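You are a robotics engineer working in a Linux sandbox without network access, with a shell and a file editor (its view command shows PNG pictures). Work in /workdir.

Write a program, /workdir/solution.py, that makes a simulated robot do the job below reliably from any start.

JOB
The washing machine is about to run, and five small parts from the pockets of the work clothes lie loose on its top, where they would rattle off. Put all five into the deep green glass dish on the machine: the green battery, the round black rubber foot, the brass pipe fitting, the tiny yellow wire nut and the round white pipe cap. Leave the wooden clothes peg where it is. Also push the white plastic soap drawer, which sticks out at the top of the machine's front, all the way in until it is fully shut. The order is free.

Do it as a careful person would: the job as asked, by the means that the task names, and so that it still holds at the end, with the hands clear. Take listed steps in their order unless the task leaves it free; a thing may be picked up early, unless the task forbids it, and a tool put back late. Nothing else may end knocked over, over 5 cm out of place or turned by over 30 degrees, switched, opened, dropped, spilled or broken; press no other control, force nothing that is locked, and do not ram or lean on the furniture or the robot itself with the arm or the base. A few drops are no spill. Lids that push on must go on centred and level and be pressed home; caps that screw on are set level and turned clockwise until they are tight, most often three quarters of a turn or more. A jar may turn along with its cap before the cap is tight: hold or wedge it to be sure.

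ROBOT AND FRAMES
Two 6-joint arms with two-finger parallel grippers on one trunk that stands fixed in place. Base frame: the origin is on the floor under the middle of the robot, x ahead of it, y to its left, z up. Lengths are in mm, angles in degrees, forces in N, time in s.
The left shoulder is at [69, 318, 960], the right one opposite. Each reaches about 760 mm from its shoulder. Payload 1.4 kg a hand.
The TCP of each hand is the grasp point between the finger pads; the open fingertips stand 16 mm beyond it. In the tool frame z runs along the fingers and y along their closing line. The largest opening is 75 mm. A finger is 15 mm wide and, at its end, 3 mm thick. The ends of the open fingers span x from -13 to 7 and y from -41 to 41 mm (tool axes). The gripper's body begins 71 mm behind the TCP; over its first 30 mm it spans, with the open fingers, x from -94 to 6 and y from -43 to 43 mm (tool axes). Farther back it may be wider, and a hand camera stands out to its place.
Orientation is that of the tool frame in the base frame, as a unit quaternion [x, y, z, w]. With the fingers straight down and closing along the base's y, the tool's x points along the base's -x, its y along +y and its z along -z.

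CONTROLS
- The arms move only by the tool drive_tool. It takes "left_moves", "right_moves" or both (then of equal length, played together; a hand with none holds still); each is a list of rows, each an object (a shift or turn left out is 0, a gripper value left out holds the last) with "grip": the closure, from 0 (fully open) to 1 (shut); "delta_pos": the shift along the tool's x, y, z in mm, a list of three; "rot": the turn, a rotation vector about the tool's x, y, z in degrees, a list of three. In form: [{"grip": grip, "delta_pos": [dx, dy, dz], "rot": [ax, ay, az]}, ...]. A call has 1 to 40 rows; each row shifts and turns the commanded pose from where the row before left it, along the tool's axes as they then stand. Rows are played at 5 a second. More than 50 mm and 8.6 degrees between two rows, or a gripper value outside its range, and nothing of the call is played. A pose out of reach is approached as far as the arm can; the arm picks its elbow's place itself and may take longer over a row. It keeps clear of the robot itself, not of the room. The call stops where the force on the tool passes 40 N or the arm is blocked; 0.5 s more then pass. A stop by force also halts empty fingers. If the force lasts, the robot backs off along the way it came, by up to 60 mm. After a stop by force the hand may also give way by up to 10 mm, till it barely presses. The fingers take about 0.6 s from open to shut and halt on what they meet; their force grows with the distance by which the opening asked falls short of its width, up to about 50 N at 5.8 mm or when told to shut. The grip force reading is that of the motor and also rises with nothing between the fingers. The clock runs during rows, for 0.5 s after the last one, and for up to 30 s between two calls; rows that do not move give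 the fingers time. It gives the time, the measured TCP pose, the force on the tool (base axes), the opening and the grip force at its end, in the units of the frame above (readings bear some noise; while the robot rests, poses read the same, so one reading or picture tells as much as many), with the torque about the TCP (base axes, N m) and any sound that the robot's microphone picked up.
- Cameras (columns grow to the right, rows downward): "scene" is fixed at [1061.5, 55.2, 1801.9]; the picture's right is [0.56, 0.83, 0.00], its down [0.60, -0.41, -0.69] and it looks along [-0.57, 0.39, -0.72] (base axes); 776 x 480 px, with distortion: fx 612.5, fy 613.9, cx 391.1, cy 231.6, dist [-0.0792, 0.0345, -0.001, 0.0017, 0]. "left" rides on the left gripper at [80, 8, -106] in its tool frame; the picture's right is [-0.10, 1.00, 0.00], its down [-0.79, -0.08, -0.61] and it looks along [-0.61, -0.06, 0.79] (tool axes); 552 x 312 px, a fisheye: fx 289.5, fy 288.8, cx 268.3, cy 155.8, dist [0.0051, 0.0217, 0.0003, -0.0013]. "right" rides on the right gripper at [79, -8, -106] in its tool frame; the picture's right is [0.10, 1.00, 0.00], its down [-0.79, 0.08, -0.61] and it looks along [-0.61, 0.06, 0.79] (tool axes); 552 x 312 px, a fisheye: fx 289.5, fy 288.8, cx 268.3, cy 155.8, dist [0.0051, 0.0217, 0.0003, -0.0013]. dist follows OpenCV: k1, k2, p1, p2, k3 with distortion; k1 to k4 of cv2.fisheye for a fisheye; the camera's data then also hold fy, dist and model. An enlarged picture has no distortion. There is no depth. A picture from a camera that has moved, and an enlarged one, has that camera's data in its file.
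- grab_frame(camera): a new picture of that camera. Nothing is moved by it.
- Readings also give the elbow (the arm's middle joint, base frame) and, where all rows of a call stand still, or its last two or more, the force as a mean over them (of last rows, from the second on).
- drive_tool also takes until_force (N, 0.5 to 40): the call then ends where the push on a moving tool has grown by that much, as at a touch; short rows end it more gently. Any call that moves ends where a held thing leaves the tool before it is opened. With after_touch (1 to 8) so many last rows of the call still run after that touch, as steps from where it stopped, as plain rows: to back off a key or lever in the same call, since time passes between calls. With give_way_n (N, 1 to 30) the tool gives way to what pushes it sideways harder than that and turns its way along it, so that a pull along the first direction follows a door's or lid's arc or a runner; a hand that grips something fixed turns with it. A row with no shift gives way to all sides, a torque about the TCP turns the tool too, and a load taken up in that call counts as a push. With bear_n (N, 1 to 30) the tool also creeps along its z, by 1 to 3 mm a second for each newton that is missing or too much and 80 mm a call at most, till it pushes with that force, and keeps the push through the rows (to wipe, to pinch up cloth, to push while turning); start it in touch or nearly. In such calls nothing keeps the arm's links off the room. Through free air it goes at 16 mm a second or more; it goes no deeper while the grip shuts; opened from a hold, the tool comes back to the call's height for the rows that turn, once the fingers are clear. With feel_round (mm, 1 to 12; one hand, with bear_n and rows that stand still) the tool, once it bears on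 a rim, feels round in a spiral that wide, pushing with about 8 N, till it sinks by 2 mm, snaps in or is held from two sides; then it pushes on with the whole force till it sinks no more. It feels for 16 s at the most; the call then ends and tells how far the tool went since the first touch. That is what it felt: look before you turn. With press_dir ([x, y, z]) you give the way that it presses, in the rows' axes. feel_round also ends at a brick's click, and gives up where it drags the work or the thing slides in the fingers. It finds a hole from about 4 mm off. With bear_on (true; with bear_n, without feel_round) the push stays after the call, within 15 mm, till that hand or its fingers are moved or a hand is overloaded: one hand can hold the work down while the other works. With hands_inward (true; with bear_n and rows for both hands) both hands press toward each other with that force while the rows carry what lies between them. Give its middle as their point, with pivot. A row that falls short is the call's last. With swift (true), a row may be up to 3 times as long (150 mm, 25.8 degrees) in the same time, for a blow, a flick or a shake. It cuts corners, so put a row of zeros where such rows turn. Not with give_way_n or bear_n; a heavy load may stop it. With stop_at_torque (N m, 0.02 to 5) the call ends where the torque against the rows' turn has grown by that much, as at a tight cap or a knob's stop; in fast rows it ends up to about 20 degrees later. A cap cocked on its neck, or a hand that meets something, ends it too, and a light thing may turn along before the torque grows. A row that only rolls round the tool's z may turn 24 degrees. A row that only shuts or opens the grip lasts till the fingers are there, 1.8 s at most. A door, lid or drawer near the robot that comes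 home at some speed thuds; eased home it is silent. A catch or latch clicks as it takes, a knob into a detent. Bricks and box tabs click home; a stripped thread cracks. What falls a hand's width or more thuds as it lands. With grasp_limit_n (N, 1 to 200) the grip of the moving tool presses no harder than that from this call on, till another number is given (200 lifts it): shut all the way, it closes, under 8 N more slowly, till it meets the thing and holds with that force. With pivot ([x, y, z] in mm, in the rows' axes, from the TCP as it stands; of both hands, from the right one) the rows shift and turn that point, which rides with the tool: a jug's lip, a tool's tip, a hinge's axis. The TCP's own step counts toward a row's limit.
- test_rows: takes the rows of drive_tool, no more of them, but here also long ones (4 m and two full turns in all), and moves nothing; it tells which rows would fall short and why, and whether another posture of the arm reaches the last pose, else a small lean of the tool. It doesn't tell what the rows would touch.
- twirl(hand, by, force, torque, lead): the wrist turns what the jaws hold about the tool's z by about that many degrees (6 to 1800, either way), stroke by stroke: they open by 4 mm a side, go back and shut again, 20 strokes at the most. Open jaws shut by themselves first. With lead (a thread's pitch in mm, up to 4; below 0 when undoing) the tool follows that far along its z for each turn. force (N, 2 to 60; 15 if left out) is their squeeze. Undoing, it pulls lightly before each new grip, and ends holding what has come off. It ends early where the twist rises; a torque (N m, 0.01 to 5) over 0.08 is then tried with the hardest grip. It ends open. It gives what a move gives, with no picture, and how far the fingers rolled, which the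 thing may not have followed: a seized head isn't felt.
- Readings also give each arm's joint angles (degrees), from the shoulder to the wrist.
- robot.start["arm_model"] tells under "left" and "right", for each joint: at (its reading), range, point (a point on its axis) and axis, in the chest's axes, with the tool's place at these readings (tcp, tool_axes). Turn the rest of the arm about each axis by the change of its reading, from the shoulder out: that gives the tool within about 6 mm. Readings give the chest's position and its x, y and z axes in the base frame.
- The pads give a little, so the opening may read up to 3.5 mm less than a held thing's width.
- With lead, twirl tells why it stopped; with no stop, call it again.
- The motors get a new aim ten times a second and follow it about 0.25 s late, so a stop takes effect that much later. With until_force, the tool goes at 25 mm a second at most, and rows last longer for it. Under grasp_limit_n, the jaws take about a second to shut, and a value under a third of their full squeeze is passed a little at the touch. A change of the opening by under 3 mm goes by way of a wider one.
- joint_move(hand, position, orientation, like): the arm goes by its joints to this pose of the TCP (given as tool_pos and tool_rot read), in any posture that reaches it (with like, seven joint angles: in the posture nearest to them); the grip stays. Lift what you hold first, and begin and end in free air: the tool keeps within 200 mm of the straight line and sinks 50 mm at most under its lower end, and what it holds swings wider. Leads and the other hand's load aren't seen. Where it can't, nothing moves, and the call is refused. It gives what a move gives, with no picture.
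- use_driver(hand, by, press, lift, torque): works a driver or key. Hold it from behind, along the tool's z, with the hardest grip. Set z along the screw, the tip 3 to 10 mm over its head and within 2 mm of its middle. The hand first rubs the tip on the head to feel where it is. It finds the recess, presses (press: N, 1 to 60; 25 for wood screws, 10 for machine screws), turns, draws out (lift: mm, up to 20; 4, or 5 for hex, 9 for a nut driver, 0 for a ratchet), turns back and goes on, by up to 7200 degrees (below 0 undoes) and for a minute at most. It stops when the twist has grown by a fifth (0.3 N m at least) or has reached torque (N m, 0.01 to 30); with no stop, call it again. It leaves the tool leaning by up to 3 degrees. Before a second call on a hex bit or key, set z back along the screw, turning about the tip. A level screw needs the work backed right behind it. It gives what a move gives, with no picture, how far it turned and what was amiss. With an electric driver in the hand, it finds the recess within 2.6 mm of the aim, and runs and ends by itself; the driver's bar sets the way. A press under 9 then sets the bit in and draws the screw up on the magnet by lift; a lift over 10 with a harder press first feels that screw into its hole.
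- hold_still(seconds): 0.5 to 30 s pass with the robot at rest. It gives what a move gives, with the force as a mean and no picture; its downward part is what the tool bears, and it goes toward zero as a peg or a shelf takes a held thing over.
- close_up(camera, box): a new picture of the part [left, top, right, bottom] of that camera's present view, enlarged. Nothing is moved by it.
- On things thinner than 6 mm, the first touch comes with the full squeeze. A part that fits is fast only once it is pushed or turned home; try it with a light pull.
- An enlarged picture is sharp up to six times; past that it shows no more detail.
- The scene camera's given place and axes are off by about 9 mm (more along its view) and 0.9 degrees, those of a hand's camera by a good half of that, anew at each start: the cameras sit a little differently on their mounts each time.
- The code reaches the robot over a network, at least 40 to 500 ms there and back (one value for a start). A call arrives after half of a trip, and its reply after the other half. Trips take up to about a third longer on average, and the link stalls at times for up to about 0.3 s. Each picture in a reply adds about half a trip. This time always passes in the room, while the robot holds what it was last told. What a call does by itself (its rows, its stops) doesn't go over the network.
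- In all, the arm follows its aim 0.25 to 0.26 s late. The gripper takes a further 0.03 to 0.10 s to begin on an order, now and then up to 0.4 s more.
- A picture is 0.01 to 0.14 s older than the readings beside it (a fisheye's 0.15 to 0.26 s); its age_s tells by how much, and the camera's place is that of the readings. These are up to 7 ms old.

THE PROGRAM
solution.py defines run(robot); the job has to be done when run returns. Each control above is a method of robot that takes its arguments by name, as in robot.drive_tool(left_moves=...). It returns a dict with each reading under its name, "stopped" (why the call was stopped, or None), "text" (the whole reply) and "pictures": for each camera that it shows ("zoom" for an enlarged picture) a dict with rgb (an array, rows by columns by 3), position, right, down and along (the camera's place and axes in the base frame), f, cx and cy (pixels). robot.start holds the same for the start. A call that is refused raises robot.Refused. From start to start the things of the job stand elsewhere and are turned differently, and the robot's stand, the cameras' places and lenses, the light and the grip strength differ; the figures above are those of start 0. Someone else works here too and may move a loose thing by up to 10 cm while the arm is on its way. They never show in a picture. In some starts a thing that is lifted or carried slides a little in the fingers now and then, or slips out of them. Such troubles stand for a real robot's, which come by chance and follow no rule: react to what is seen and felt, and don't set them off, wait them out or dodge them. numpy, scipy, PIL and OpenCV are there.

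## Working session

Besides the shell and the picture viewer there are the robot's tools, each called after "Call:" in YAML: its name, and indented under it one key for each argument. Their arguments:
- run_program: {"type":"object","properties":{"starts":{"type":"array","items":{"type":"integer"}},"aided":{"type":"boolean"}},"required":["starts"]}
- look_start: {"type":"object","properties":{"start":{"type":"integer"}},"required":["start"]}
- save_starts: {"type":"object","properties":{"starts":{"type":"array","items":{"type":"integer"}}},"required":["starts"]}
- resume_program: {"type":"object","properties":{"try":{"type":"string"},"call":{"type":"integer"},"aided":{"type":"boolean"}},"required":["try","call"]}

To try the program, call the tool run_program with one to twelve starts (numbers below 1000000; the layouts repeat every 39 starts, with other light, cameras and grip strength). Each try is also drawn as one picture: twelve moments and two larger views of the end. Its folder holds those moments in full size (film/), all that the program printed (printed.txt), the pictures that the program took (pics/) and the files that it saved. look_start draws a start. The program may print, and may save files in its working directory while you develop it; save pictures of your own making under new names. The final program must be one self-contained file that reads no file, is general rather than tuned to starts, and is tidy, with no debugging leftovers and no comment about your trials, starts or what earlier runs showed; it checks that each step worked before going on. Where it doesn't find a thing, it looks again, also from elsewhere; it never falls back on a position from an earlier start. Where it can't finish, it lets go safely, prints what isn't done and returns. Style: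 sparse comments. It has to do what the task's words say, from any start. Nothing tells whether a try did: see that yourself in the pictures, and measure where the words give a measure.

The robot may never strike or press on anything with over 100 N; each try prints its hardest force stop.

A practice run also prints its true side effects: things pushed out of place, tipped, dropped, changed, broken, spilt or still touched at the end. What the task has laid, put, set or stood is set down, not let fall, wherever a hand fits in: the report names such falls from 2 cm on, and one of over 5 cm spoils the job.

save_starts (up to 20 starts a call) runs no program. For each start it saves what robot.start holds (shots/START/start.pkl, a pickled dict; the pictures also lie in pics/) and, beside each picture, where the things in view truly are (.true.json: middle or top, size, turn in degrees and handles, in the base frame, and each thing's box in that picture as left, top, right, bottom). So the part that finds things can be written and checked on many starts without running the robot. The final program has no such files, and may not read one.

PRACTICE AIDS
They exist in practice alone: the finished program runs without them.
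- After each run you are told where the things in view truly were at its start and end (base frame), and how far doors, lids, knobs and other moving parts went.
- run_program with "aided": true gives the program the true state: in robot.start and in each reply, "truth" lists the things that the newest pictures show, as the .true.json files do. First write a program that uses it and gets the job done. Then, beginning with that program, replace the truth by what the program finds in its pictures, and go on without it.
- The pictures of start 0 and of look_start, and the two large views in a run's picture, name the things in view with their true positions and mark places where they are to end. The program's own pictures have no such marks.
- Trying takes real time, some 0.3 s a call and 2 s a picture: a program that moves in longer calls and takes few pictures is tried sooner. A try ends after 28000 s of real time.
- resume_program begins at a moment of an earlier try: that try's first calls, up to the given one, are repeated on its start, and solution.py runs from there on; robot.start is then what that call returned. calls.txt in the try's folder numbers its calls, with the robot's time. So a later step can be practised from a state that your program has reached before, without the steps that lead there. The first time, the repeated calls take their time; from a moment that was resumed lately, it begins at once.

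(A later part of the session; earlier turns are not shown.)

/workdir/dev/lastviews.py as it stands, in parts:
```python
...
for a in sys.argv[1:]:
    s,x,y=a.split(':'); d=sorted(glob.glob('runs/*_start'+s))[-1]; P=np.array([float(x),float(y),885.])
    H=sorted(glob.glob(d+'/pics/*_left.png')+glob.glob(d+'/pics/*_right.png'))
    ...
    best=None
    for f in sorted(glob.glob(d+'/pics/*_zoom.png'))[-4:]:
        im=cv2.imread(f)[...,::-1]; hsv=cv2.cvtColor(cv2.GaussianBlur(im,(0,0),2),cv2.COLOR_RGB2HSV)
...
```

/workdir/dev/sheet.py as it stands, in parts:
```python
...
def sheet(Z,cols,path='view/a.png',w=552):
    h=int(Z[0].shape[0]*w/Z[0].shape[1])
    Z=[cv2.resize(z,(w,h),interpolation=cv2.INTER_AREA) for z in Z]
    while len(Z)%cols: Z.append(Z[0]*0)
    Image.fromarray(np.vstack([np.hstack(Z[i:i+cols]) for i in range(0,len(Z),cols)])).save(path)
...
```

View /workdir/view/a.png

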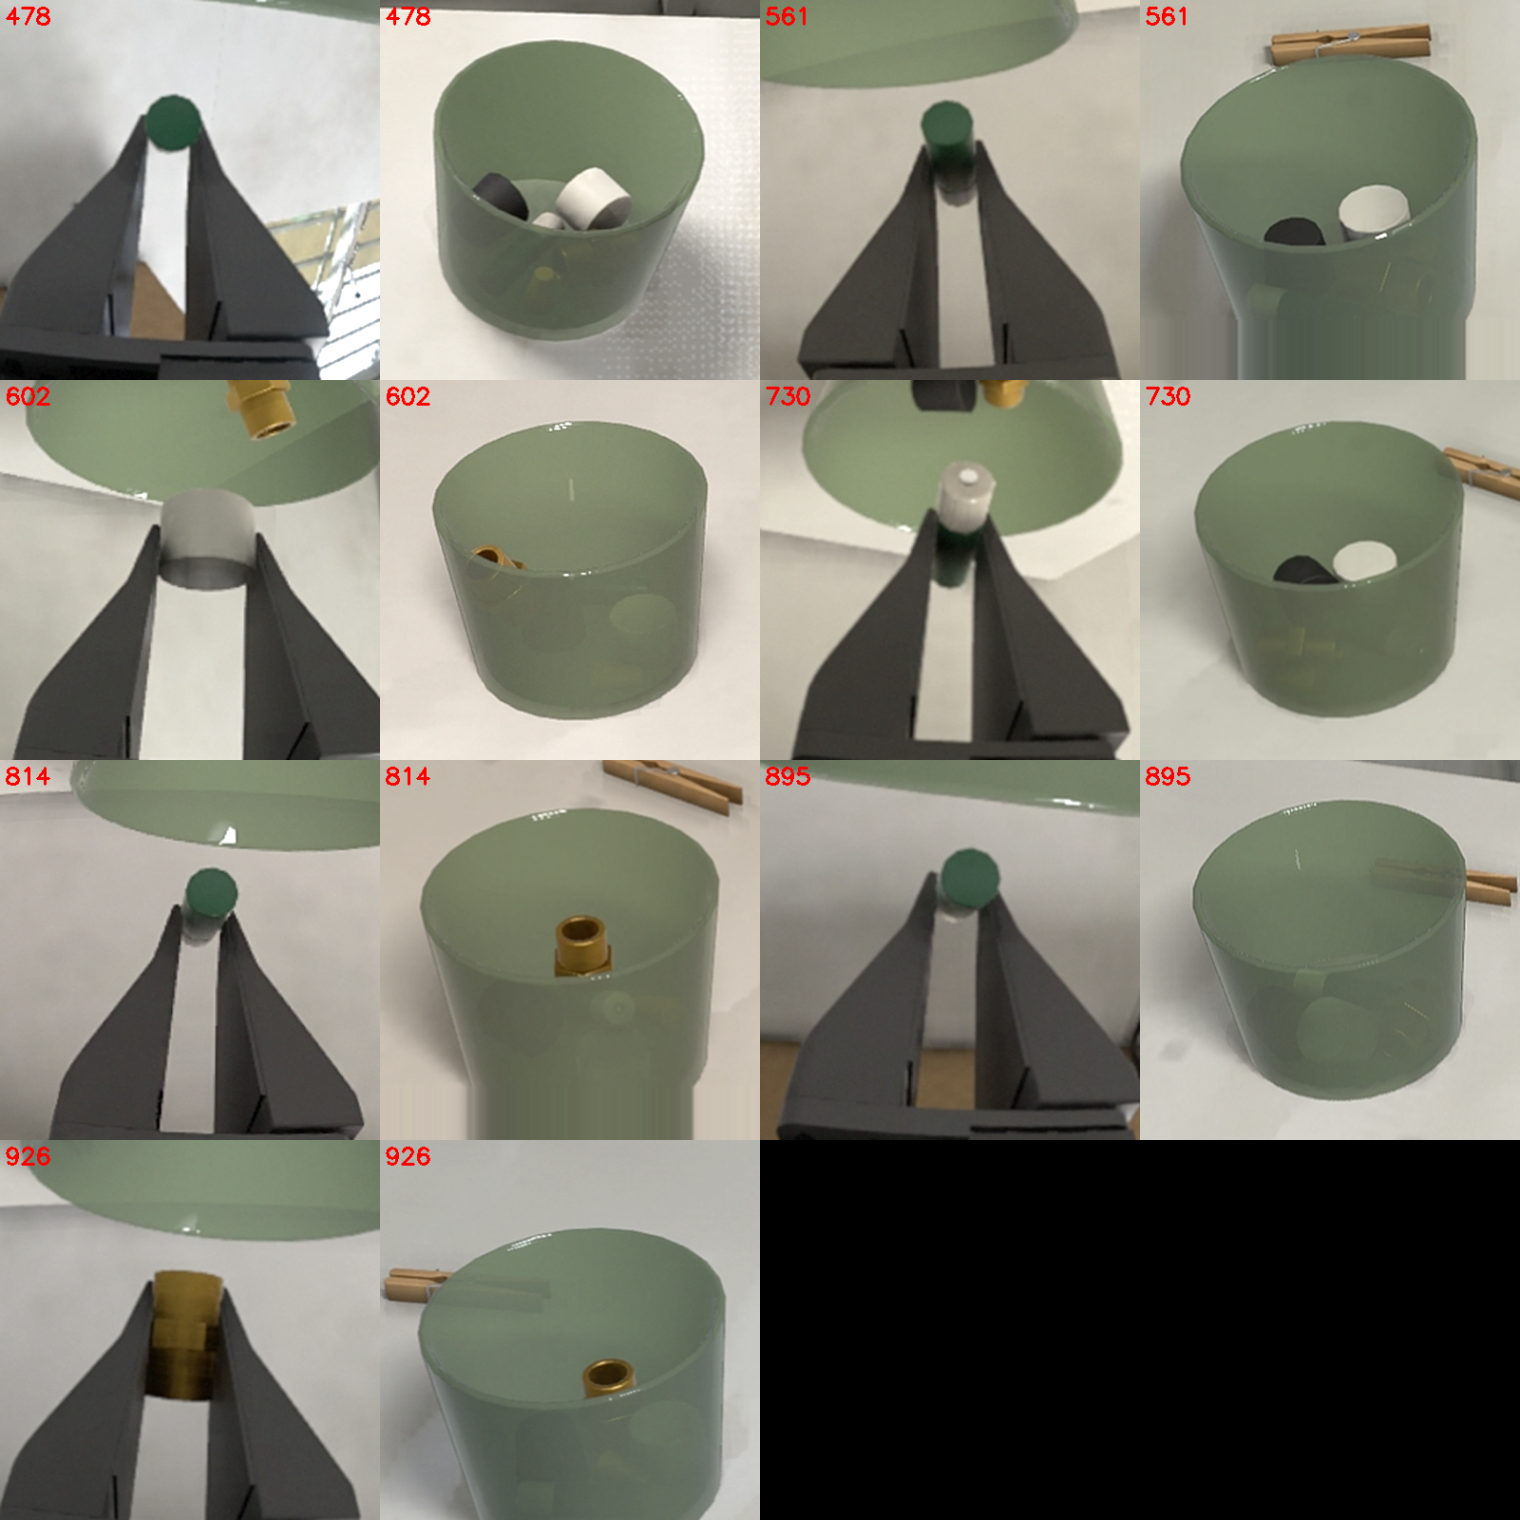

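View /workdir/view/b.png

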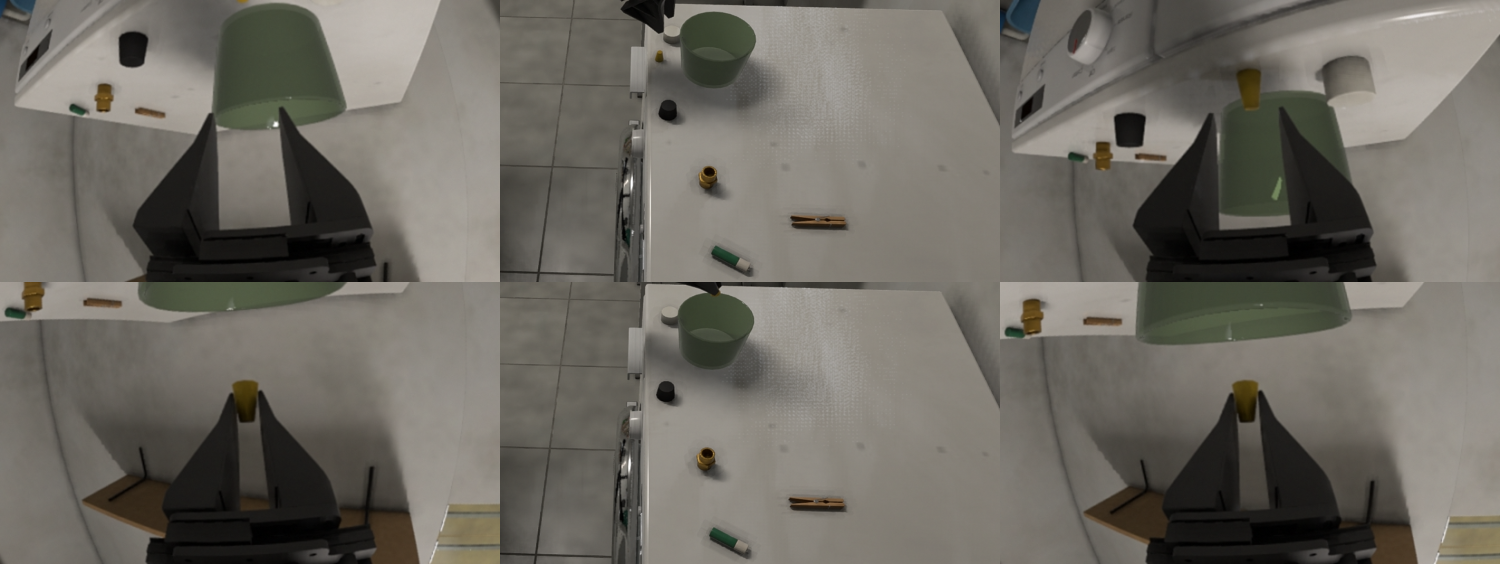

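```bash
cd /workdir && cat > dev/through.py <<'E'
import sys,glob,cv2,numpy as np
sys.path.insert(0,'dev'); from sheet import sheet
Z=[]
for s in sys.argv[1:]:
    d=sorted(glob.glob('runs/*_start'+s))[-1]; C=[]
    for f in sorted(glob.glob(d+'/pics/*_zoom.png'))[-4:]:
        im=np.ascontiguousarray(cv2.imread(f)[...,::-1]); hsv=cv2.cvtColor(cv2.GaussianBlur(im,(0,0),2),cv2.COLOR_RGB2HSV)
        m=((hsv[...,0]>30)&(hsv[...,0]<70)&(hsv[...,1]>40)).astype(np.uint8)
        n,lab,st,c=cv2.connectedComponentsWithStats(m)
        if n<2: continue
        i=st[1:,4].argmax()+1
        if st[i,4]<2500: continue
        cut=st[i,1]+st[i,3]>=im.shape[0]-2
        k=cv2.erode((lab==i).astype(np.uint8),np.ones((15,15)))>0; k[:int(st[i,1]+st[i,3]*.5)]=0
        g=cv2.GaussianBlur(im.astype(np.float32),(0,0),1.0); med=np.median(g[k],0)
        e=np.clip(120+(g/med-1)*650,0,255).astype(np.uint8)
        r=int(max(st[i,2:4])*0.52); cx,cy=st[i,0]+st[i,2]/2,st[i,1]+st[i,3]-r*.9
        C.append((st[i,4]*(0.4 if cut else 1),cv2.resize(cv2.getRectSubPix(e,(2*r,2*r),(float(cx),float(cy))),(480,480),interpolation=cv2.INTER_CUBIC)))
    z=max(C,key=lambda c:c[0])[1]; cv2.putText(z,s,(5,25),0,0.8,(255,0,0),2); Z.append(z)
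sheet(Z,3,w=480)
E
python dev/through.py 561 602 730 814 895 926
python - <<'E'
import sys,cv2
sys.path.insert(0,'dev'); from sheet import sheet
sheet([cv2.imread('runs/033_start478/pics/%s.png'%n)[...,::-1] for n in ('046_right','047_zoom','050_right','051_zoom')],2,path='view/b.png',w=500)
E
sed -n 34,44p runs/033_start478/calls.txt | cut -c1-160
```

```text
34 77.2 s drive_tool
35 77.3 s grab_frame
36 77.5 s close_up
37 79.8 s drive_tool
38 79.9 s grab_frame
39 80.1 s close_up
40 89.3 s drive_tool
41 97.0 s drive_tool
42 97.1 s close_up
43 97.5 s grab_frame
44 103.9 s drive_tool
```

View /workdir/view/a.png

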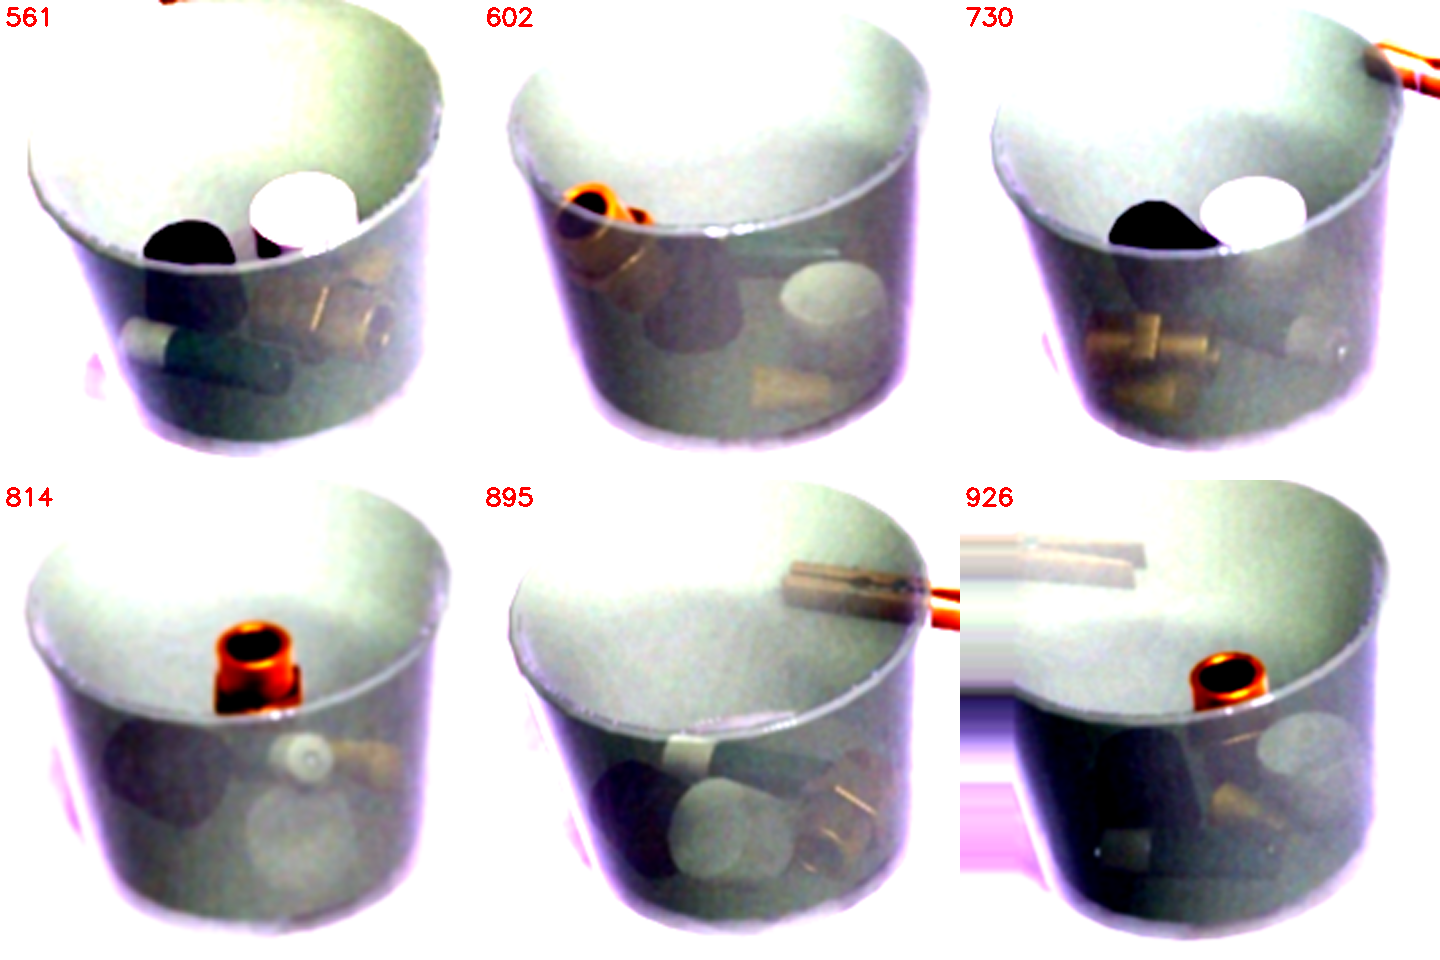

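View /workdir/view/b.png

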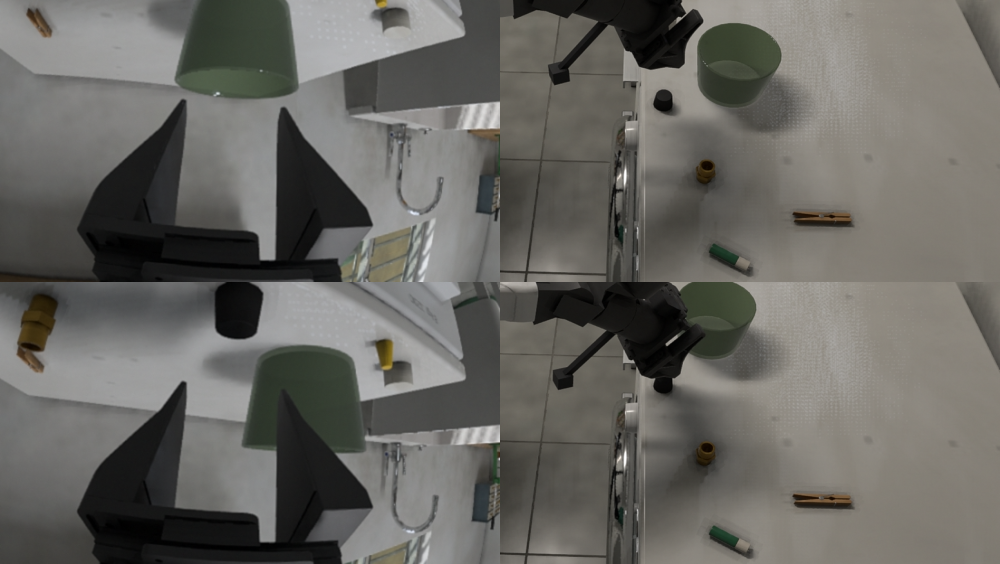

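Call:
run_program:
  starts: [1170,1210,1253,1293,1333,1374,1415,1455,1496,1537,1578,1618]

```text
start 1170: the program ran to its end; ended at 274 s after 162 calls; force stops 0; side effects: none; picture: runs/034_start1170/film.png
truly, at the start (base frame, mm): small battery middle [566.0, 429.0, 857.0], turned -164.0 degrees; glass dish middle [605.0, 604.0, 893.0], turned 113.0 degrees; chair foot middle [468.0, 498.0, 863.0], turned 7.0 degrees; brass nipple middle [425.0, 527.0, 868.0], turned 43.0 degrees; wire nut middle [446.0, 569.0, 861.0], turned -172.0 degrees; pipe cap middle [369.0, 614.0, 861.0], turned 4.0 degrees; washing machine soap drawer middle [362.0, 483.0, 770.0], slid to 100.0 (shut 0.0, open 200.0); washing machine program dial middle [495.0, 361.0, 776.0], turned to -0.0 degrees (shut 0.0, open 315.0)
truly, at the end (base frame, mm): small battery middle [592.0, 602.0, 861.0], turned -143.0 degrees; glass dish middle [606.0, 604.0, 893.0], turned 113.0 degrees; chair foot middle [637.0, 612.0, 867.0], turned 111.0 degrees; wire nut middle [604.0, 634.0, 860.0], turned -23.0 degrees; pipe cap middle [580.0, 620.0, 865.0], turned -124.0 degrees; washing machine soap drawer middle [432.0, 553.0, 770.0], slid to -0.0 (shut 0.0, open 200.0); washing machine program dial middle [495.0, 361.0, 776.0], turned to -0.0 degrees (shut 0.0, open 315.0)
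truly, parts that move: washing machine soap drawer slides from 0 (shut) to 200 (open) mm: 100 at the start, -0 to 100 on the way, -0 at the end; washing machine program dial turns from 0 (shut) to 315 (open) degrees: -0 at the start, -0 to -0 on the way, -0 at the end; washing machine power button slides from 0 (shut) to 2 (open) mm: -0 at the start, -0 to -0 on the way, -0 at the end; washing machine start button slides from 0 (shut) to 2 (open) mm: -0 at the start, -0 to -0 on the way, -0 at the end; washing machine door turns from 0 (shut) to 130 (open) degrees: 0 at the start, 0 to 0 on the way, 0 at the end
All five parts are in the dish and the soap drawer is shut.

start 1210: the program ran to its end; ended at 280 s after 158 calls; force stops 0; side effects: none; picture: runs/034_start1210/film.png
truly, at the start (base frame, mm): small battery middle [306.0, -681.0, 857.0], turned 138.0 degrees; glass dish middle [514.0, -664.0, 893.0], turned -97.0 degrees; chair foot middle [240.0, -591.0, 863.0], turned 170.0 degrees; brass nipple middle [356.0, -566.0, 868.0], turned 23.0 degrees; wire nut middle [418.0, -422.0, 861.0], turned -150.0 degrees; pipe cap middle [486.0, -488.0, 861.0], turned 26.0 degrees; washing machine soap drawer middle [447.0, -326.0, 770.0], slid to 100.0 (shut 0.0, open 200.0); washing machine start button middle [148.0, -650.0, 760.0], slid to -0.0 (shut 0.0, open 2.0); washing machine power button middle [222.0, -575.0, 760.0], slid to -0.0 (shut 0.0, open 2.0); clothes peg middle [373.0, -758.0, 855.0], turned -45.0 degrees; washing machine program dial middle [326.0, -460.0, 776.0], turned to -0.0 degrees (shut 0.0, open 315.0)
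truly, at the end (base frame, mm): glass dish middle [514.0, -664.0, 893.0], turned -97.0 degrees; brass nipple middle [539.0, -678.0, 872.0], turned 24.0 degrees; pipe cap middle [517.0, -690.0, 869.0], turned -68.0 degrees; washing machine soap drawer middle [518.0, -397.0, 770.0], slid to -0.0 (shut 0.0, open 200.0); washing machine power button middle [222.0, -575.0, 760.0], slid to -0.0 (shut 0.0, open 2.0); washing machine program dial middle [326.0, -460.0, 776.0], turned to -0.0 degrees (shut 0.0, open 315.0); washing machine start button middle [148.0, -650.0, 760.0], slid to -0.0 (shut 0.0, open 2.0); clothes peg middle [373.0, -758.0, 855.0], turned -45.0 degrees
truly, parts that move: washing machine soap drawer slides from 0 (shut) to 200 (open) mm: 100 at the start, -0 to 100 on the way, -0 at the end; washing machine start button slides from 0 (shut) to 2 (open) mm: -0 at the start, -0 to -0 on the way, -0 at the end; washing machine power button slides from 0 (shut) to 2 (open) mm: -0 at the start, -0 to -0 on the way, -0 at the end; washing machine program dial turns from 0 (shut) to 315 (open) degrees: -0 at the start, -0 to -0 on the way, -0 at the end; washing machine door turns from 0 (shut) to 130 (open) degrees: 0 at the start, 0 to 0 on the way, 0 at the end
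All five parts are in the dish and the soap drawer is shut.

start 1253: the program ran to its end; ended at 283 s after 183 calls; force stops 0; side effects: none; picture: runs/034_start1253/film.png
truly, at the start (base frame, mm): small battery middle [735.0, -191.0, 857.0], turned 107.0 degrees; glass dish middle [738.0, -58.0, 893.0], turned -160.0 degrees; chair foot middle [587.0, -205.0, 863.0], turned -127.0 degrees; brass nipple middle [593.0, -67.0, 868.0], turned -87.0 degrees; wire nut middle [637.0, -32.0, 861.0], turned -160.0 degrees; pipe cap middle [702.0, 77.0, 861.0], turned -63.0 degrees; washing machine soap drawer middle [547.0, 136.0, 770.0], slid to 100.0 (shut 0.0, open 200.0); washing machine start button middle [564.0, -305.0, 760.0], slid to -0.0 (shut 0.0, open 2.0); washing machine power button middle [564.0, -200.0, 760.0], slid to -0.0 (shut 0.0, open 2.0); washing machine program dial middle [556.0, -45.0, 776.0], turned to -0.0 degrees (shut 0.0, open 315.0); clothes peg middle [800.0, -200.0, 855.0], turned 0.0 degrees
truly, at the end (base frame, mm): small battery middle [725.0, -44.0, 861.0], turned 93.0 degrees; glass dish middle [738.0, -58.0, 893.0], turned -160.0 degrees; chair foot middle [747.0, -55.0, 867.0], turned -116.0 degrees; brass nipple middle [707.0, -41.0, 872.0], turned -120.0 degrees; pipe cap middle [766.0, -73.0, 869.0], turned -120.0 degrees; washing machine soap drawer middle [647.0, 136.0, 770.0], slid to 0.1 (shut 0.0, open 200.0)
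truly, parts that move: washing machine soap drawer slides from 0 (shut) to 200 (open) mm: 100 at the start, -0 to 100 on the way, 0.1 at the end; washing machine start button slides from 0 (shut) to 2 (open) mm: -0 at the start, -0 to -0 on the way, -0 at the end; washing machine power button slides from 0 (shut) to 2 (open) mm: -0 at the start, -0 to -0 on the way, -0 at the end; washing machine program dial turns from 0 (shut) to 315 (open) degrees: -0 at the start, -0 to -0 on the way, -0 at the end; washing machine door turns from 0 (shut) to 130 (open) degrees: 0 at the start, 0 to 0 on the way, 0 at the end
All five parts are in the dish and the soap drawer is shut.

start 1293: the simulator could not run this start; take another

start 1333: the program ran to its end; ended at 262 s after 161 calls; force stops 0; side effects: none; picture: runs/034_start1333/film.png
truly, at the start (base frame, mm): small battery middle [411.0, -445.0, 857.0], turned 148.0 degrees; glass dish middle [621.0, -535.0, 893.0], turned 35.0 degrees; chair foot middle [312.0, -547.0, 863.0], turned 120.0 degrees; brass nipple middle [431.0, -525.0, 868.0], turned -144.0 degrees; wire nut middle [532.0, -399.0, 861.0], turned 130.0 degrees; pipe cap middle [600.0, -338.0, 861.0], turned -36.0 degrees; washing machine soap drawer middle [447.0, -326.0, 770.0], slid to 100.0 (shut 0.0, open 200.0); washing machine program dial middle [326.0, -460.0, 776.0], turned to -0.0 degrees (shut 0.0, open 315.0); washing machine power button middle [222.0, -575.0, 760.0], slid to -0.0 (shut 0.0, open 2.0); clothes peg middle [466.0, -665.0, 855.0], turned -45.0 degrees
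truly, at the end (base frame, mm): small battery middle [604.0, -525.0, 861.0], turned 156.0 degrees; glass dish middle [621.0, -534.0, 893.0], turned 35.0 degrees; chair foot middle [640.0, -543.0, 867.0], turned 145.0 degrees; wire nut middle [651.0, -521.0, 865.0], turned 146.0 degrees; pipe cap middle [624.0, -565.0, 883.0], turned 62.0 degrees; washing machine soap drawer middle [518.0, -397.0, 770.0], slid to -0.0 (shut 0.0, open 200.0); washing machine program dial middle [326.0, -460.0, 776.0], turned to -0.0 degrees (shut 0.0, open 315.0); washing machine power button middle [222.0, -575.0, 760.0], slid to -0.0 (shut 0.0, open 2.0)
truly, parts that move: washing machine soap drawer slides from 0 (shut) to 200 (open) mm: 100 at the start, -0 to 100 on the way, -0 at the end; washing machine program dial turns from 0 (shut) to 315 (open) degrees: -0 at the start, -0 to -0 on the way, -0 at the end; washing machine power button slides from 0 (shut) to 2 (open) mm: -0 at the start, -0 to -0 on the way, -0 at the end; washing machine door turns from 0 (shut) to 130 (open) degrees: 0 at the start, 0 to 0 on the way, 0 at the end; washing machine start button slides from 0 (shut) to 2 (open) mm: -0 at the start, -0 to -0 on the way, -0 at the end
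All five parts are in the dish and the soap drawer is shut.

start 1374: the program ran to its end; ended at 312 s after 186 calls; force stops 1, the hardest at 40 N; side effects: none; picture: runs/034_start1374/film.png
truly, at the start (base frame, mm): small battery middle [706.0, 281.0, 857.0], turned -130.0 degrees; glass dish middle [622.0, 617.0, 893.0], turned 117.0 degrees; chair foot middle [639.0, 354.0, 863.0], turned 95.0 degrees; brass nipple middle [483.0, 378.0, 868.0], turned -156.0 degrees; wire nut middle [393.0, 468.0, 861.0], turned 157.0 degrees; pipe cap middle [467.0, 641.0, 861.0], turned 41.0 degrees; washing machine soap drawer middle [326.0, 447.0, 770.0], slid to 100.0 (shut 0.0, open 200.0); washing machine program dial middle [460.0, 326.0, 776.0], turned to -0.0 degrees (shut 0.0, open 315.0); washing machine power button middle [575.0, 222.0, 760.0], slid to -0.0 (shut 0.0, open 2.0); washing machine start button middle [650.0, 148.0, 760.0], slid to -0.0 (shut 0.0, open 2.0); clothes peg middle [771.0, 489.0, 855.0], turned 45.0 degrees; washing machine door middle [471.0, 326.0, 442.0], turned to 0.0 degrees (shut 0.0, open 130.0)
truly, at the end (base frame, mm): small battery middle [616.0, 646.0, 861.0], turned -167.0 degrees; glass dish middle [622.0, 617.0, 893.0], turned 117.0 degrees; chair foot middle [599.0, 593.0, 867.0], turned 132.0 degrees; brass nipple middle [621.0, 620.0, 863.0], turned -167.0 degrees; wire nut middle [653.0, 635.0, 860.0], turned 52.0 degrees; pipe cap middle [651.0, 617.0, 869.0], turned -29.0 degrees; washing machine soap drawer middle [397.0, 518.0, 770.0], slid to -0.0 (shut 0.0, open 200.0); washing machine program dial middle [460.0, 326.0, 776.0], turned to -0.0 degrees (shut 0.0, open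 315.0)
truly, parts that move: washing machine soap drawer slides from 0 (shut) to 200 (open) mm: 100 at the start, -0 to 100 on the way, -0 at the end; washing machine program dial turns from 0 (shut) to 315 (open) degrees: -0 at the start, -0 to -0 on the way, -0 at the end; washing machine power button slides from 0 (shut) to 2 (open) mm: -0 at the start, -0 to -0 on the way, -0 at the end; washing machine start button slides from 0 (shut) to 2 (open) mm: -0 at the start, -0 to -0 on the way, -0 at the end; washing machine door turns from 0 (shut) to 130 (open) degrees: 0 at the start, 0 to 0 on the way, 0 at the end
the left arm stopped short: stopped in row 2 (left hand): the force on the tool passed its limit at 40 N (the readings are from after the stop); the commanded pose is now the measured one
All five parts are in the dish and the soap drawer is shut.

start 1415: the program ran to its end; ended at 289 s after 155 calls; force stops 0; side effects: none; picture: runs/034_start1415/film.png
truly, at the start (base frame, mm): small battery middle [269.0, -622.0, 857.0], turned -75.0 degrees; glass dish middle [508.0, -689.0, 893.0], turned 107.0 degrees; chair foot middle [214.0, -655.0, 863.0], turned -40.0 degrees; brass nipple middle [436.0, -465.0, 868.0], turned 123.0 degrees; wire nut middle [319.0, -564.0, 861.0], turned -63.0 degrees; pipe cap middle [525.0, -351.0, 861.0], turned -168.0 degrees; washing machine soap drawer middle [412.0, -362.0, 770.0], slid to 100.0 (shut 0.0, open 200.0); washing machine power button middle [186.0, -611.0, 760.0], slid to -0.0 (shut 0.0, open 2.0); washing machine start button middle [112.0, -685.0, 760.0], slid to -0.0 (shut 0.0, open 2.0); washing machine program dial middle [290.0, -495.0, 776.0], turned to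 -0.0 degrees (shut 0.0, open 315.0); clothes peg middle [344.0, -788.0, 855.0], turned -45.0 degrees
truly, at the end (base frame, mm): small battery middle [485.0, -692.0, 872.0], turned -48.0 degrees; glass dish middle [508.0, -689.0, 893.0], turned 107.0 degrees; chair foot middle [529.0, -696.0, 867.0], turned 12.0 degrees; brass nipple middle [496.0, -667.0, 863.0], turned 66.0 degrees; pipe cap middle [509.0, -718.0, 865.0], turned -40.0 degrees; washing machine soap drawer middle [483.0, -432.0, 770.0], slid to -0.0 (shut 0.0, open 200.0); washing machine program dial middle [290.0, -495.0, 776.0], turned to -0.0 degrees (shut 0.0, open 315.0); washing machine power button middle [186.0, -611.0, 760.0], slid to -0.0 (shut 0.0, open 2.0); washing machine start button middle [112.0, -685.0, 760.0], slid to -0.0 (shut 0.0, open 2.0)
truly, parts that move: washing machine soap drawer slides from 0 (shut) to 200 (open) mm: 100 at the start, -0 to 100 on the way, -0 at the end; washing machine power button slides from 0 (shut) to 2 (open) mm: -0 at the start, -0 to -0 on the way, -0 at the end; washing machine start button slides from 0 (shut) to 2 (open) mm: -0 at the start, -0 to -0 on the way, -0 at the end; washing machine program dial turns from 0 (shut) to 315 (open) degrees: -0 at the start, -0 to -0 on the way, -0 at the end; washing machine door turns from 0 (shut) to 130 (open) degrees: 0 at the start, 0 to 0 on the way, 0 at the end
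All five parts are in the dish and the soap drawer is shut.

start 1455: the program ran to its end; ended at 302 s after 165 calls; force stops 0; side effects: none; picture: runs/034_start1455/film.png
truly, at the start (base frame, mm): small battery middle [-8.0, -694.0, 857.0], turned 168.0 degrees; glass dish middle [285.0, -850.0, 893.0], turned 47.0 degrees; chair foot middle [128.0, -807.0, 863.0], turned 142.0 degrees; brass nipple middle [115.0, -551.0, 868.0], turned -69.0 degrees; wire nut middle [216.0, -547.0, 861.0], turned -48.0 degrees; pipe cap middle [308.0, -652.0, 861.0], turned -111.0 degrees; washing machine soap drawer middle [286.0, -447.0, 770.0], slid to 100.0 (shut 0.0, open 200.0); washing machine program dial middle [105.0, -456.0, 776.0], turned to -0.0 degrees (shut 0.0, open 315.0)
truly, at the end (base frame, mm): glass dish middle [308.0, -797.0, 893.0], turned 45.0 degrees; chair foot middle [327.0, -804.0, 867.0], turned -178.0 degrees; pipe cap middle [325.0, -773.0, 869.0], turned 123.0 degrees; washing machine soap drawer middle [286.0, -547.0, 770.0], slid to -0.0 (shut 0.0, open 200.0); washing machine program dial middle [105.0, -456.0, 776.0], turned to -0.0 degrees (shut 0.0, open 315.0)
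truly, parts that move: washing machine soap drawer slides from 0 (shut) to 200 (open) mm: 100 at the start, -0 to 100 on the way, -0 at the end; washing machine program dial turns from 0 (shut) to 315 (open) degrees: -0 at the start, -0 to -0 on the way, -0 at the end; washing machine door turns from 0 (shut) to 130 (open) degrees: 0 at the start, 0 to 0 on the way, 0 at the end; washing machine drum turns from 0 (shut) to 120 (open) degrees: 0 at the start, 0 to 0 on the way, 0 at the end; washing machine power button slides from 0 (shut) to 2 (open) mm: -0 at the start, -0 to -0 on the way, -0 at the end
things on the top are not where they were
All five parts are in the dish and the soap drawer is shut.

start 1496: the program ran to its end; ended at 285 s after 176 calls; force stops 0; side effects: none; picture: runs/034_start1496/film.png
truly, at the start (base frame, mm): small battery middle [588.0, -216.0, 857.0], turned 44.0 degrees; glass dish middle [823.0, -190.0, 893.0], turned -141.0 degrees; chair foot middle [697.0, -314.0, 863.0], turned 87.0 degrees; brass nipple middle [580.0, -114.0, 868.0], turned 14.0 degrees; wire nut middle [588.0, 44.0, 861.0], turned -9.0 degrees; pipe cap middle [627.0, -49.0, 861.0], turned -66.0 degrees; washing machine soap drawer middle [547.0, 36.0, 770.0], slid to 100.0 (shut 0.0, open 200.0); washing machine power button middle [564.0, -300.0, 760.0], slid to -0.0 (shut 0.0, open 2.0); washing machine start button middle [564.0, -405.0, 760.0], slid to -0.0 (shut 0.0, open 2.0); washing machine program dial middle [556.0, -145.0, 776.0], turned to -0.0 degrees (shut 0.0, open 315.0); clothes peg middle [800.0, -338.0, 855.0], turned 0.0 degrees
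truly, at the end (base frame, mm): small battery middle [841.0, -166.0, 861.0], turned -37.0 degrees; glass dish middle [823.0, -190.0, 893.0], turned -140.0 degrees; chair foot middle [812.0, -191.0, 879.0], turned 101.0 degrees; brass nipple middle [798.0, -177.0, 863.0], turned 166.0 degrees; wire nut middle [823.0, -199.0, 860.0], turned 41.0 degrees; pipe cap middle [842.0, -196.0, 869.0], turned -170.0 degrees; washing machine soap drawer middle [647.0, 36.0, 770.0], slid to -0.0 (shut 0.0, open 200.0)
truly, parts that move: washing machine soap drawer slides from 0 (shut) to 200 (open) mm: 100 at the start, -0 to 100 on the way, -0 at the end; washing machine power button slides from 0 (shut) to 2 (open) mm: -0 at the start, -0 to -0 on the way, -0 at the end; washing machine start button slides from 0 (shut) to 2 (open) mm: -0 at the start, -0 to -0 on the way, -0 at the end; washing machine program dial turns from 0 (shut) to 315 (open) degrees: -0 at the start, -0 to -0 on the way, -0 at the end; washing machine door turns from 0 (shut) to 130 (open) degrees: 0 at the start, 0 to 0 on the way, 0 at the end
All five parts are in the dish and the soap drawer is shut.

start 1537: the program ran to its end; ended at 398 s after 219 calls; force stops 0; side effects: none; picture: runs/034_start1537/film.png
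truly, at the start (base frame, mm): small battery middle [714.0, -239.0, 857.0], turned -65.0 degrees; glass dish middle [763.0, -92.0, 893.0], turned 65.0 degrees; chair foot middle [624.0, -243.0, 863.0], turned -27.0 degrees; brass nipple middle [584.0, -113.0, 868.0], turned -155.0 degrees; wire nut middle [622.0, -64.0, 861.0], turned 64.0 degrees; pipe cap middle [718.0, 81.0, 861.0], turned -155.0 degrees; washing machine soap drawer middle [547.0, 186.0, 770.0], slid to 100.0 (shut 0.0, open 200.0); washing machine start button middle [564.0, -255.0, 760.0], slid to -0.0 (shut 0.0, open 2.0); washing machine power button middle [564.0, -150.0, 760.0], slid to -0.0 (shut 0.0, open 2.0); washing machine program dial middle [556.0, 5.0, 776.0], turned to -0.0 degrees (shut 0.0, open 315.0); clothes peg middle [800.0, -281.0, 855.0], turned 0.0 degrees
truly, at the end (base frame, mm): small battery middle [784.0, -102.0, 871.0], turned 18.0 degrees; glass dish middle [763.0, -92.0, 893.0], turned 65.0 degrees; chair foot middle [790.0, -78.0, 872.0], turned -58.0 degrees; wire nut middle [775.0, -62.0, 860.0], turned -45.0 degrees; pipe cap middle [733.0, -91.0, 865.0], turned -126.0 degrees; washing machine soap drawer middle [647.0, 186.0, 770.0], slid to 0.1 (shut 0.0, open 200.0)
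truly, parts that move: washing machine soap drawer slides from 0 (shut) to 200 (open) mm: 100 at the start, -0 to 100 on the way, 0.1 at the end; washing machine start button slides from 0 (shut) to 2 (open) mm: -0 at the start, -0 to -0 on the way, -0 at the end; washing machine power button slides from 0 (shut) to 2 (open) mm: -0 at the start, -0 to -0 on the way, -0 at the end; washing machine program dial turns from 0 (shut) to 315 (open) degrees: -0 at the start, -0 to -0 on the way, -0 at the end; washing machine door turns from 0 (shut) to 130 (open) degrees: 0 at the start, 0 to 0 on the way, 0 at the end
All five parts are in the dish and the soap drawer is shut.

start 1578: the program ran to its end; ended at 271 s after 170 calls; force stops 0; side effects: none; picture: runs/034_start1578/film.png
truly, at the start (base frame, mm): small battery middle [687.0, -297.0, 857.0], turned -49.0 degrees; glass dish middle [785.0, -194.0, 893.0], turned -95.0 degrees; chair foot middle [593.0, -307.0, 863.0], turned 141.0 degrees; brass nipple middle [638.0, -114.0, 868.0], turned -157.0 degrees; wire nut middle [676.0, -42.0, 861.0], turned 131.0 degrees; pipe cap middle [602.0, -8.0, 861.0], turned 109.0 degrees; washing machine soap drawer middle [547.0, 86.0, 770.0], slid to 100.0 (shut 0.0, open 200.0); washing machine start button middle [564.0, -355.0, 760.0], slid to -0.0 (shut 0.0, open 2.0); washing machine power button middle [564.0, -250.0, 760.0], slid to -0.0 (shut 0.0, open 2.0); washing machine program dial middle [556.0, -95.0, 776.0], turned to -0.0 degrees (shut 0.0, open 315.0); clothes peg middle [800.0, -363.0, 855.0], turned 0.0 degrees
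truly, at the end (base frame, mm): small battery middle [769.0, -194.0, 861.0], turned 142.0 degrees; glass dish middle [785.0, -194.0, 893.0], turned -95.0 degrees; chair foot middle [797.0, -189.0, 867.0], turned 162.0 degrees; brass nipple middle [776.0, -164.0, 863.0], turned -64.0 degrees; wire nut middle [785.0, -224.0, 860.0], turned 150.0 degrees; pipe cap middle [811.0, -211.0, 869.0], turned 34.0 degrees; washing machine soap drawer middle [647.0, 86.0, 770.0], slid to -0.0 (shut 0.0, open 200.0)
truly, parts that move: washing machine soap drawer slides from 0 (shut) to 200 (open) mm: 100 at the start, -0 to 100 on the way, -0 at the end; washing machine start button slides from 0 (shut) to 2 (open) mm: -0 at the start, -0 to -0 on the way, -0 at the end; washing machine power button slides from 0 (shut) to 2 (open) mm: -0 at the start, -0 to -0 on the way, -0 at the end; washing machine program dial turns from 0 (shut) to 315 (open) degrees: -0 at the start, -0 to -0 on the way, -0 at the end; washing machine door turns from 0 (shut) to 130 (open) degrees: 0 at the start, 0 to 0 on the way, 0 at the end
All five parts are in the dish and the soap drawer is shut.

start 1618: the program ran to its end; ended at 490 s after 271 calls; force stops 0; side effects: none; picture: runs/034_start1618/film.png
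truly, at the start (base frame, mm): small battery middle [646.0, 364.0, 857.0], turned -115.0 degrees; glass dish middle [622.0, 518.0, 893.0], turned 106.0 degrees; chair foot middle [558.0, 344.0, 863.0], turned -129.0 degrees; brass nipple middle [484.0, 449.0, 868.0], turned 20.0 degrees; wire nut middle [470.0, 361.0, 861.0], turned 141.0 degrees; pipe cap middle [371.0, 489.0, 861.0], turned 10.0 degrees; washing machine soap drawer middle [362.0, 412.0, 770.0], slid to 100.0 (shut 0.0, open 200.0)
truly, at the end (base frame, mm): small battery middle [610.0, 515.0, 879.0], turned -146.0 degrees; glass dish middle [622.0, 518.0, 893.0], turned 106.0 degrees; brass nipple middle [615.0, 520.0, 863.0], turned 96.0 degrees; wire nut middle [760.0, 447.0, 856.0], turned 70.0 degrees; pipe cap middle [652.0, 526.0, 869.0], turned -91.0 degrees; washing machine soap drawer middle [432.0, 483.0, 770.0], slid to -0.0 (shut 0.0, open 200.0); washing machine program dial middle [495.0, 290.0, 776.0], turned to -0.0 degrees (shut 0.0, open 315.0)
truly, parts that move: washing machine soap drawer slides from 0 (shut) to 200 (open) mm: 100 at the start, -0 to 100 on the way, -0 at the end; washing machine program dial turns from 0 (shut) to 315 (open) degrees: -0 at the start, -0 to -0 on the way, -0 at the end; washing machine power button slides from 0 (shut) to 2 (open) mm: -0 at the start, -0 to -0 on the way, -0 at the end; washing machine start button slides from 0 (shut) to 2 (open) mm: -0 at the start, -0 to -0 on the way, -0 at the end; washing machine door turns from 0 (shut) to 130 (open) degrees: 0 at the start, 0 to 0 on the way, 0 at the end; washing machine drum turns from 0 (shut) to 120 (open) degrees: 0 at the start, 0 to 0 on the way, 0 at the end
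the left arm stopped short: stopped in row 3 (left hand): the held thing left the tool; the commanded pose is now the measured one
the fingers missed the wire nut
the left arm stopped short: stopped in row 3 (left hand): the held thing left the tool; the commanded pose is now the measured one
the fingers missed the wire nut
the fingers missed the wire nut
the fingers missed the wire nut
Not done: wire nut
```

```bash
cd /workdir && cp solution.py dev/final_v6.py && ls runs/034_start1618/pics | grep png | tr '\n' ' ' | sed 's/.png//g'; echo; cat runs/034_start1618/printed.txt | cut -c1-100; cat dev/dbg.py; grep -n DBG src/*.py | cut -c1-170
```

```text
000_left 000_right 000_scene 007_scene 008_zoom 009_zoom 010_zoom 011_zoom 012_scene 013_zoom 017_zoom 018_left 024_left 046_left 047_zoom 049_left 050_zoom 054_left 061_left 062_zoom 064_left 065_zoom 077_left 078_zoom 080_left 081_zoom 084_left 091_left 092_zoom 094_left 095_zoom 104_left 105_zoom 108_left 109_zoom 111_left 118_left 119_zoom 121_left 122_zoom 132_left 133_zoom 135_left 136_zoom 138_left 145_zoom 146_zoom 147_zoom 148_zoom 149_scene 153_left 154_zoom 156_left 157_zoom 159_left 167_zoom 168_zoom 169_zoom 170_zoom 171_scene 174_zoom 175_left 179_left 180_zoom 182_left 183_zoom 185_left 192_zoom 193_zoom 194_zoom 195_zoom 196_scene 199_left 200_zoom 203_left 204_zoom 206_left 213_zoom 214_zoom 215_zoom 216_zoom 217_scene 220_left 221_zoom 223_left 224_zoom 229_left 236_left 237_zoom 239_left 240_zoom 249_left 250_zoom 252_left 253_zoom 255_left 263_zoom 264_zoom 265_zoom 266_zoom 267_scene 270_zoom 271_left 275_left 276_zoom 278_left 279_zoom 287_left 298_zoom 299_zoom 300_zoom 301_zoom 302_scene 303_zoom 304_zoom 305_zoom 306_zoom 307_scene 
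the left arm stopped short: stopped in row 3 (left hand): the held thing left the tool; the commande
the fingers missed the wire nut
the left arm stopped short: stopped in row 3 (left hand): the held thing left the tool; the commande
the fingers missed the wire nut
the fingers missed the wire nut
the fingers missed the wire nut
Not done: wire nut


class Debug:
    def __init__(s):
        s.f=open('dbg.txt','w'); s.n=0; s.L=[]; s.T={}; np.set_printoptions(precision=1,suppress=True,linewidth=200)
    def log(s,*a): print(*a,file=s.f,flush=True)
    def move(s,arm):
        r=arm.job.reading; heard=[l for l in r['text'].split('\n') if 'heard' in l]
        s.log('    mv',arm.side[0],r['t'],arm.read()[0],'err',arm.read()[0]-arm.aim[0],'F',arm.force(),'g',arm.gap(),r['stopped'] or '',*heard)
    def plan(s,job,what,arm,p):
        R=p.axes; s.log('PLAN',what,arm.side,'cost %.1f tilt %.0f lean %.0f'%(p.cost,np.degrees(np.arctan2(-R[2,0],-R[2,2])),np.degrees(np.arcsin(R[2,1]))),p.place,'q',inverse(arm.side,p.place,R).round(),'gap',p.gap)
    def look(s,job,view,seen,gone):
        import pickle
        W=job.world; k=2; s.n+=1
        im=cv2.resize(np.ascontiguousarray(view.picture['rgb']),None,fx=k,fy=k,interpolation=cv2.INTER_CUBIC)
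        for n in list(W.things)+['machine']*int(W.has_machine)+['fingers']*bool(view.side):
            p,uv,nr,l=W.contour(view,n)
            for a in uv:
                if np.abs(a).max()<3000: cv2.circle(im,tuple(int(v) for v in (a+.5)*k),1,(0,80,255) if n in gone else (255,0,0),-1)
        cv2.putText(im,str(s.n),(10,40),0,1.3,(255,255,0),3)
        cv2.imwrite('v%03d.jpg'%s.n,im[...,::-1])
        s.L.append((s.n,view.picture,view.side,view.joints,view.gaps,W.x.copy(),W.cov.copy(),{n:t.lying for n,t in W.things.items()}))
        s.log('  look',s.n,view.side,seen,'GONE %s'%gone if gone else '',*(('slack',W.x[W.at[view.side,'slack']],'mount',W.x[W.at[view.side,'mount']][3:]) if view.side else ()))
    def drawer(s,W,view,outs,sc):
        s.log('  drawer view',outs[np.argmax(sc)],'%.2f'%max(sc)); s.L.append(('drawer',view.picture,view.side,view.joints,view.gaps,W.x.copy(),W.cov.copy(),{n:t.lying for n,t in W.things.items()}))
    def found(s,job,new,lost):
        W=job.world
        if new or lost: s.log('  FOUND',[(n,'L'*W.things[n].lying,W.x[W.at[n]].round().tolist()) for n in new],'LOST',lost)
    def end(s,job):
        import pickle
        pickle.dump(s.L,open('views.pkl','wb'))
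DBG=Debug()
src/c_world.py:392:        DBG.log("  machine %.0f" % best[0], self.x[self.at["machine"]])
src/c_world.py:407:        DBG.drawer(self, view, outs, scores)
src/e_arm.py:37:            DBG.move(self)
src/e_arm.py:68:            DBG.log("   miss", miss, "bias", self.bias)
src/f_job.py:41:            DBG.look(self, view, found, gone)
src/f_job.py:50:        DBG.found(self, new, lost)
src/f_job.py:77:                    DBG.found(self, [name], "")
src/f_job.py:146:        DBG.plan(self, "push %s" % world.drawer, arm, plan)
src/f_job.py:161:            DBG.log("  push", step, (arm.pose()[0] - home) @ inward, (push - arm.force()) @ inward)
src/f_job.py:165:        DBG.log("drawer short %.1f" % short, held_up)
src/f_job.py:190:        DBG.plan(self, name, arm, plan)
src/f_job.py:199:        DBG.log("  gap", arm.gap())
src/f_job.py:222:        DBG.plan(self, "release", arm, plan)
src/f_job.py:239:        DBG.plan(self, "set down", arm, plan)
src/f_job.py:301:                DBG.log("!!", trouble)
src/f_job.py:314:    DBG.end(job)
```

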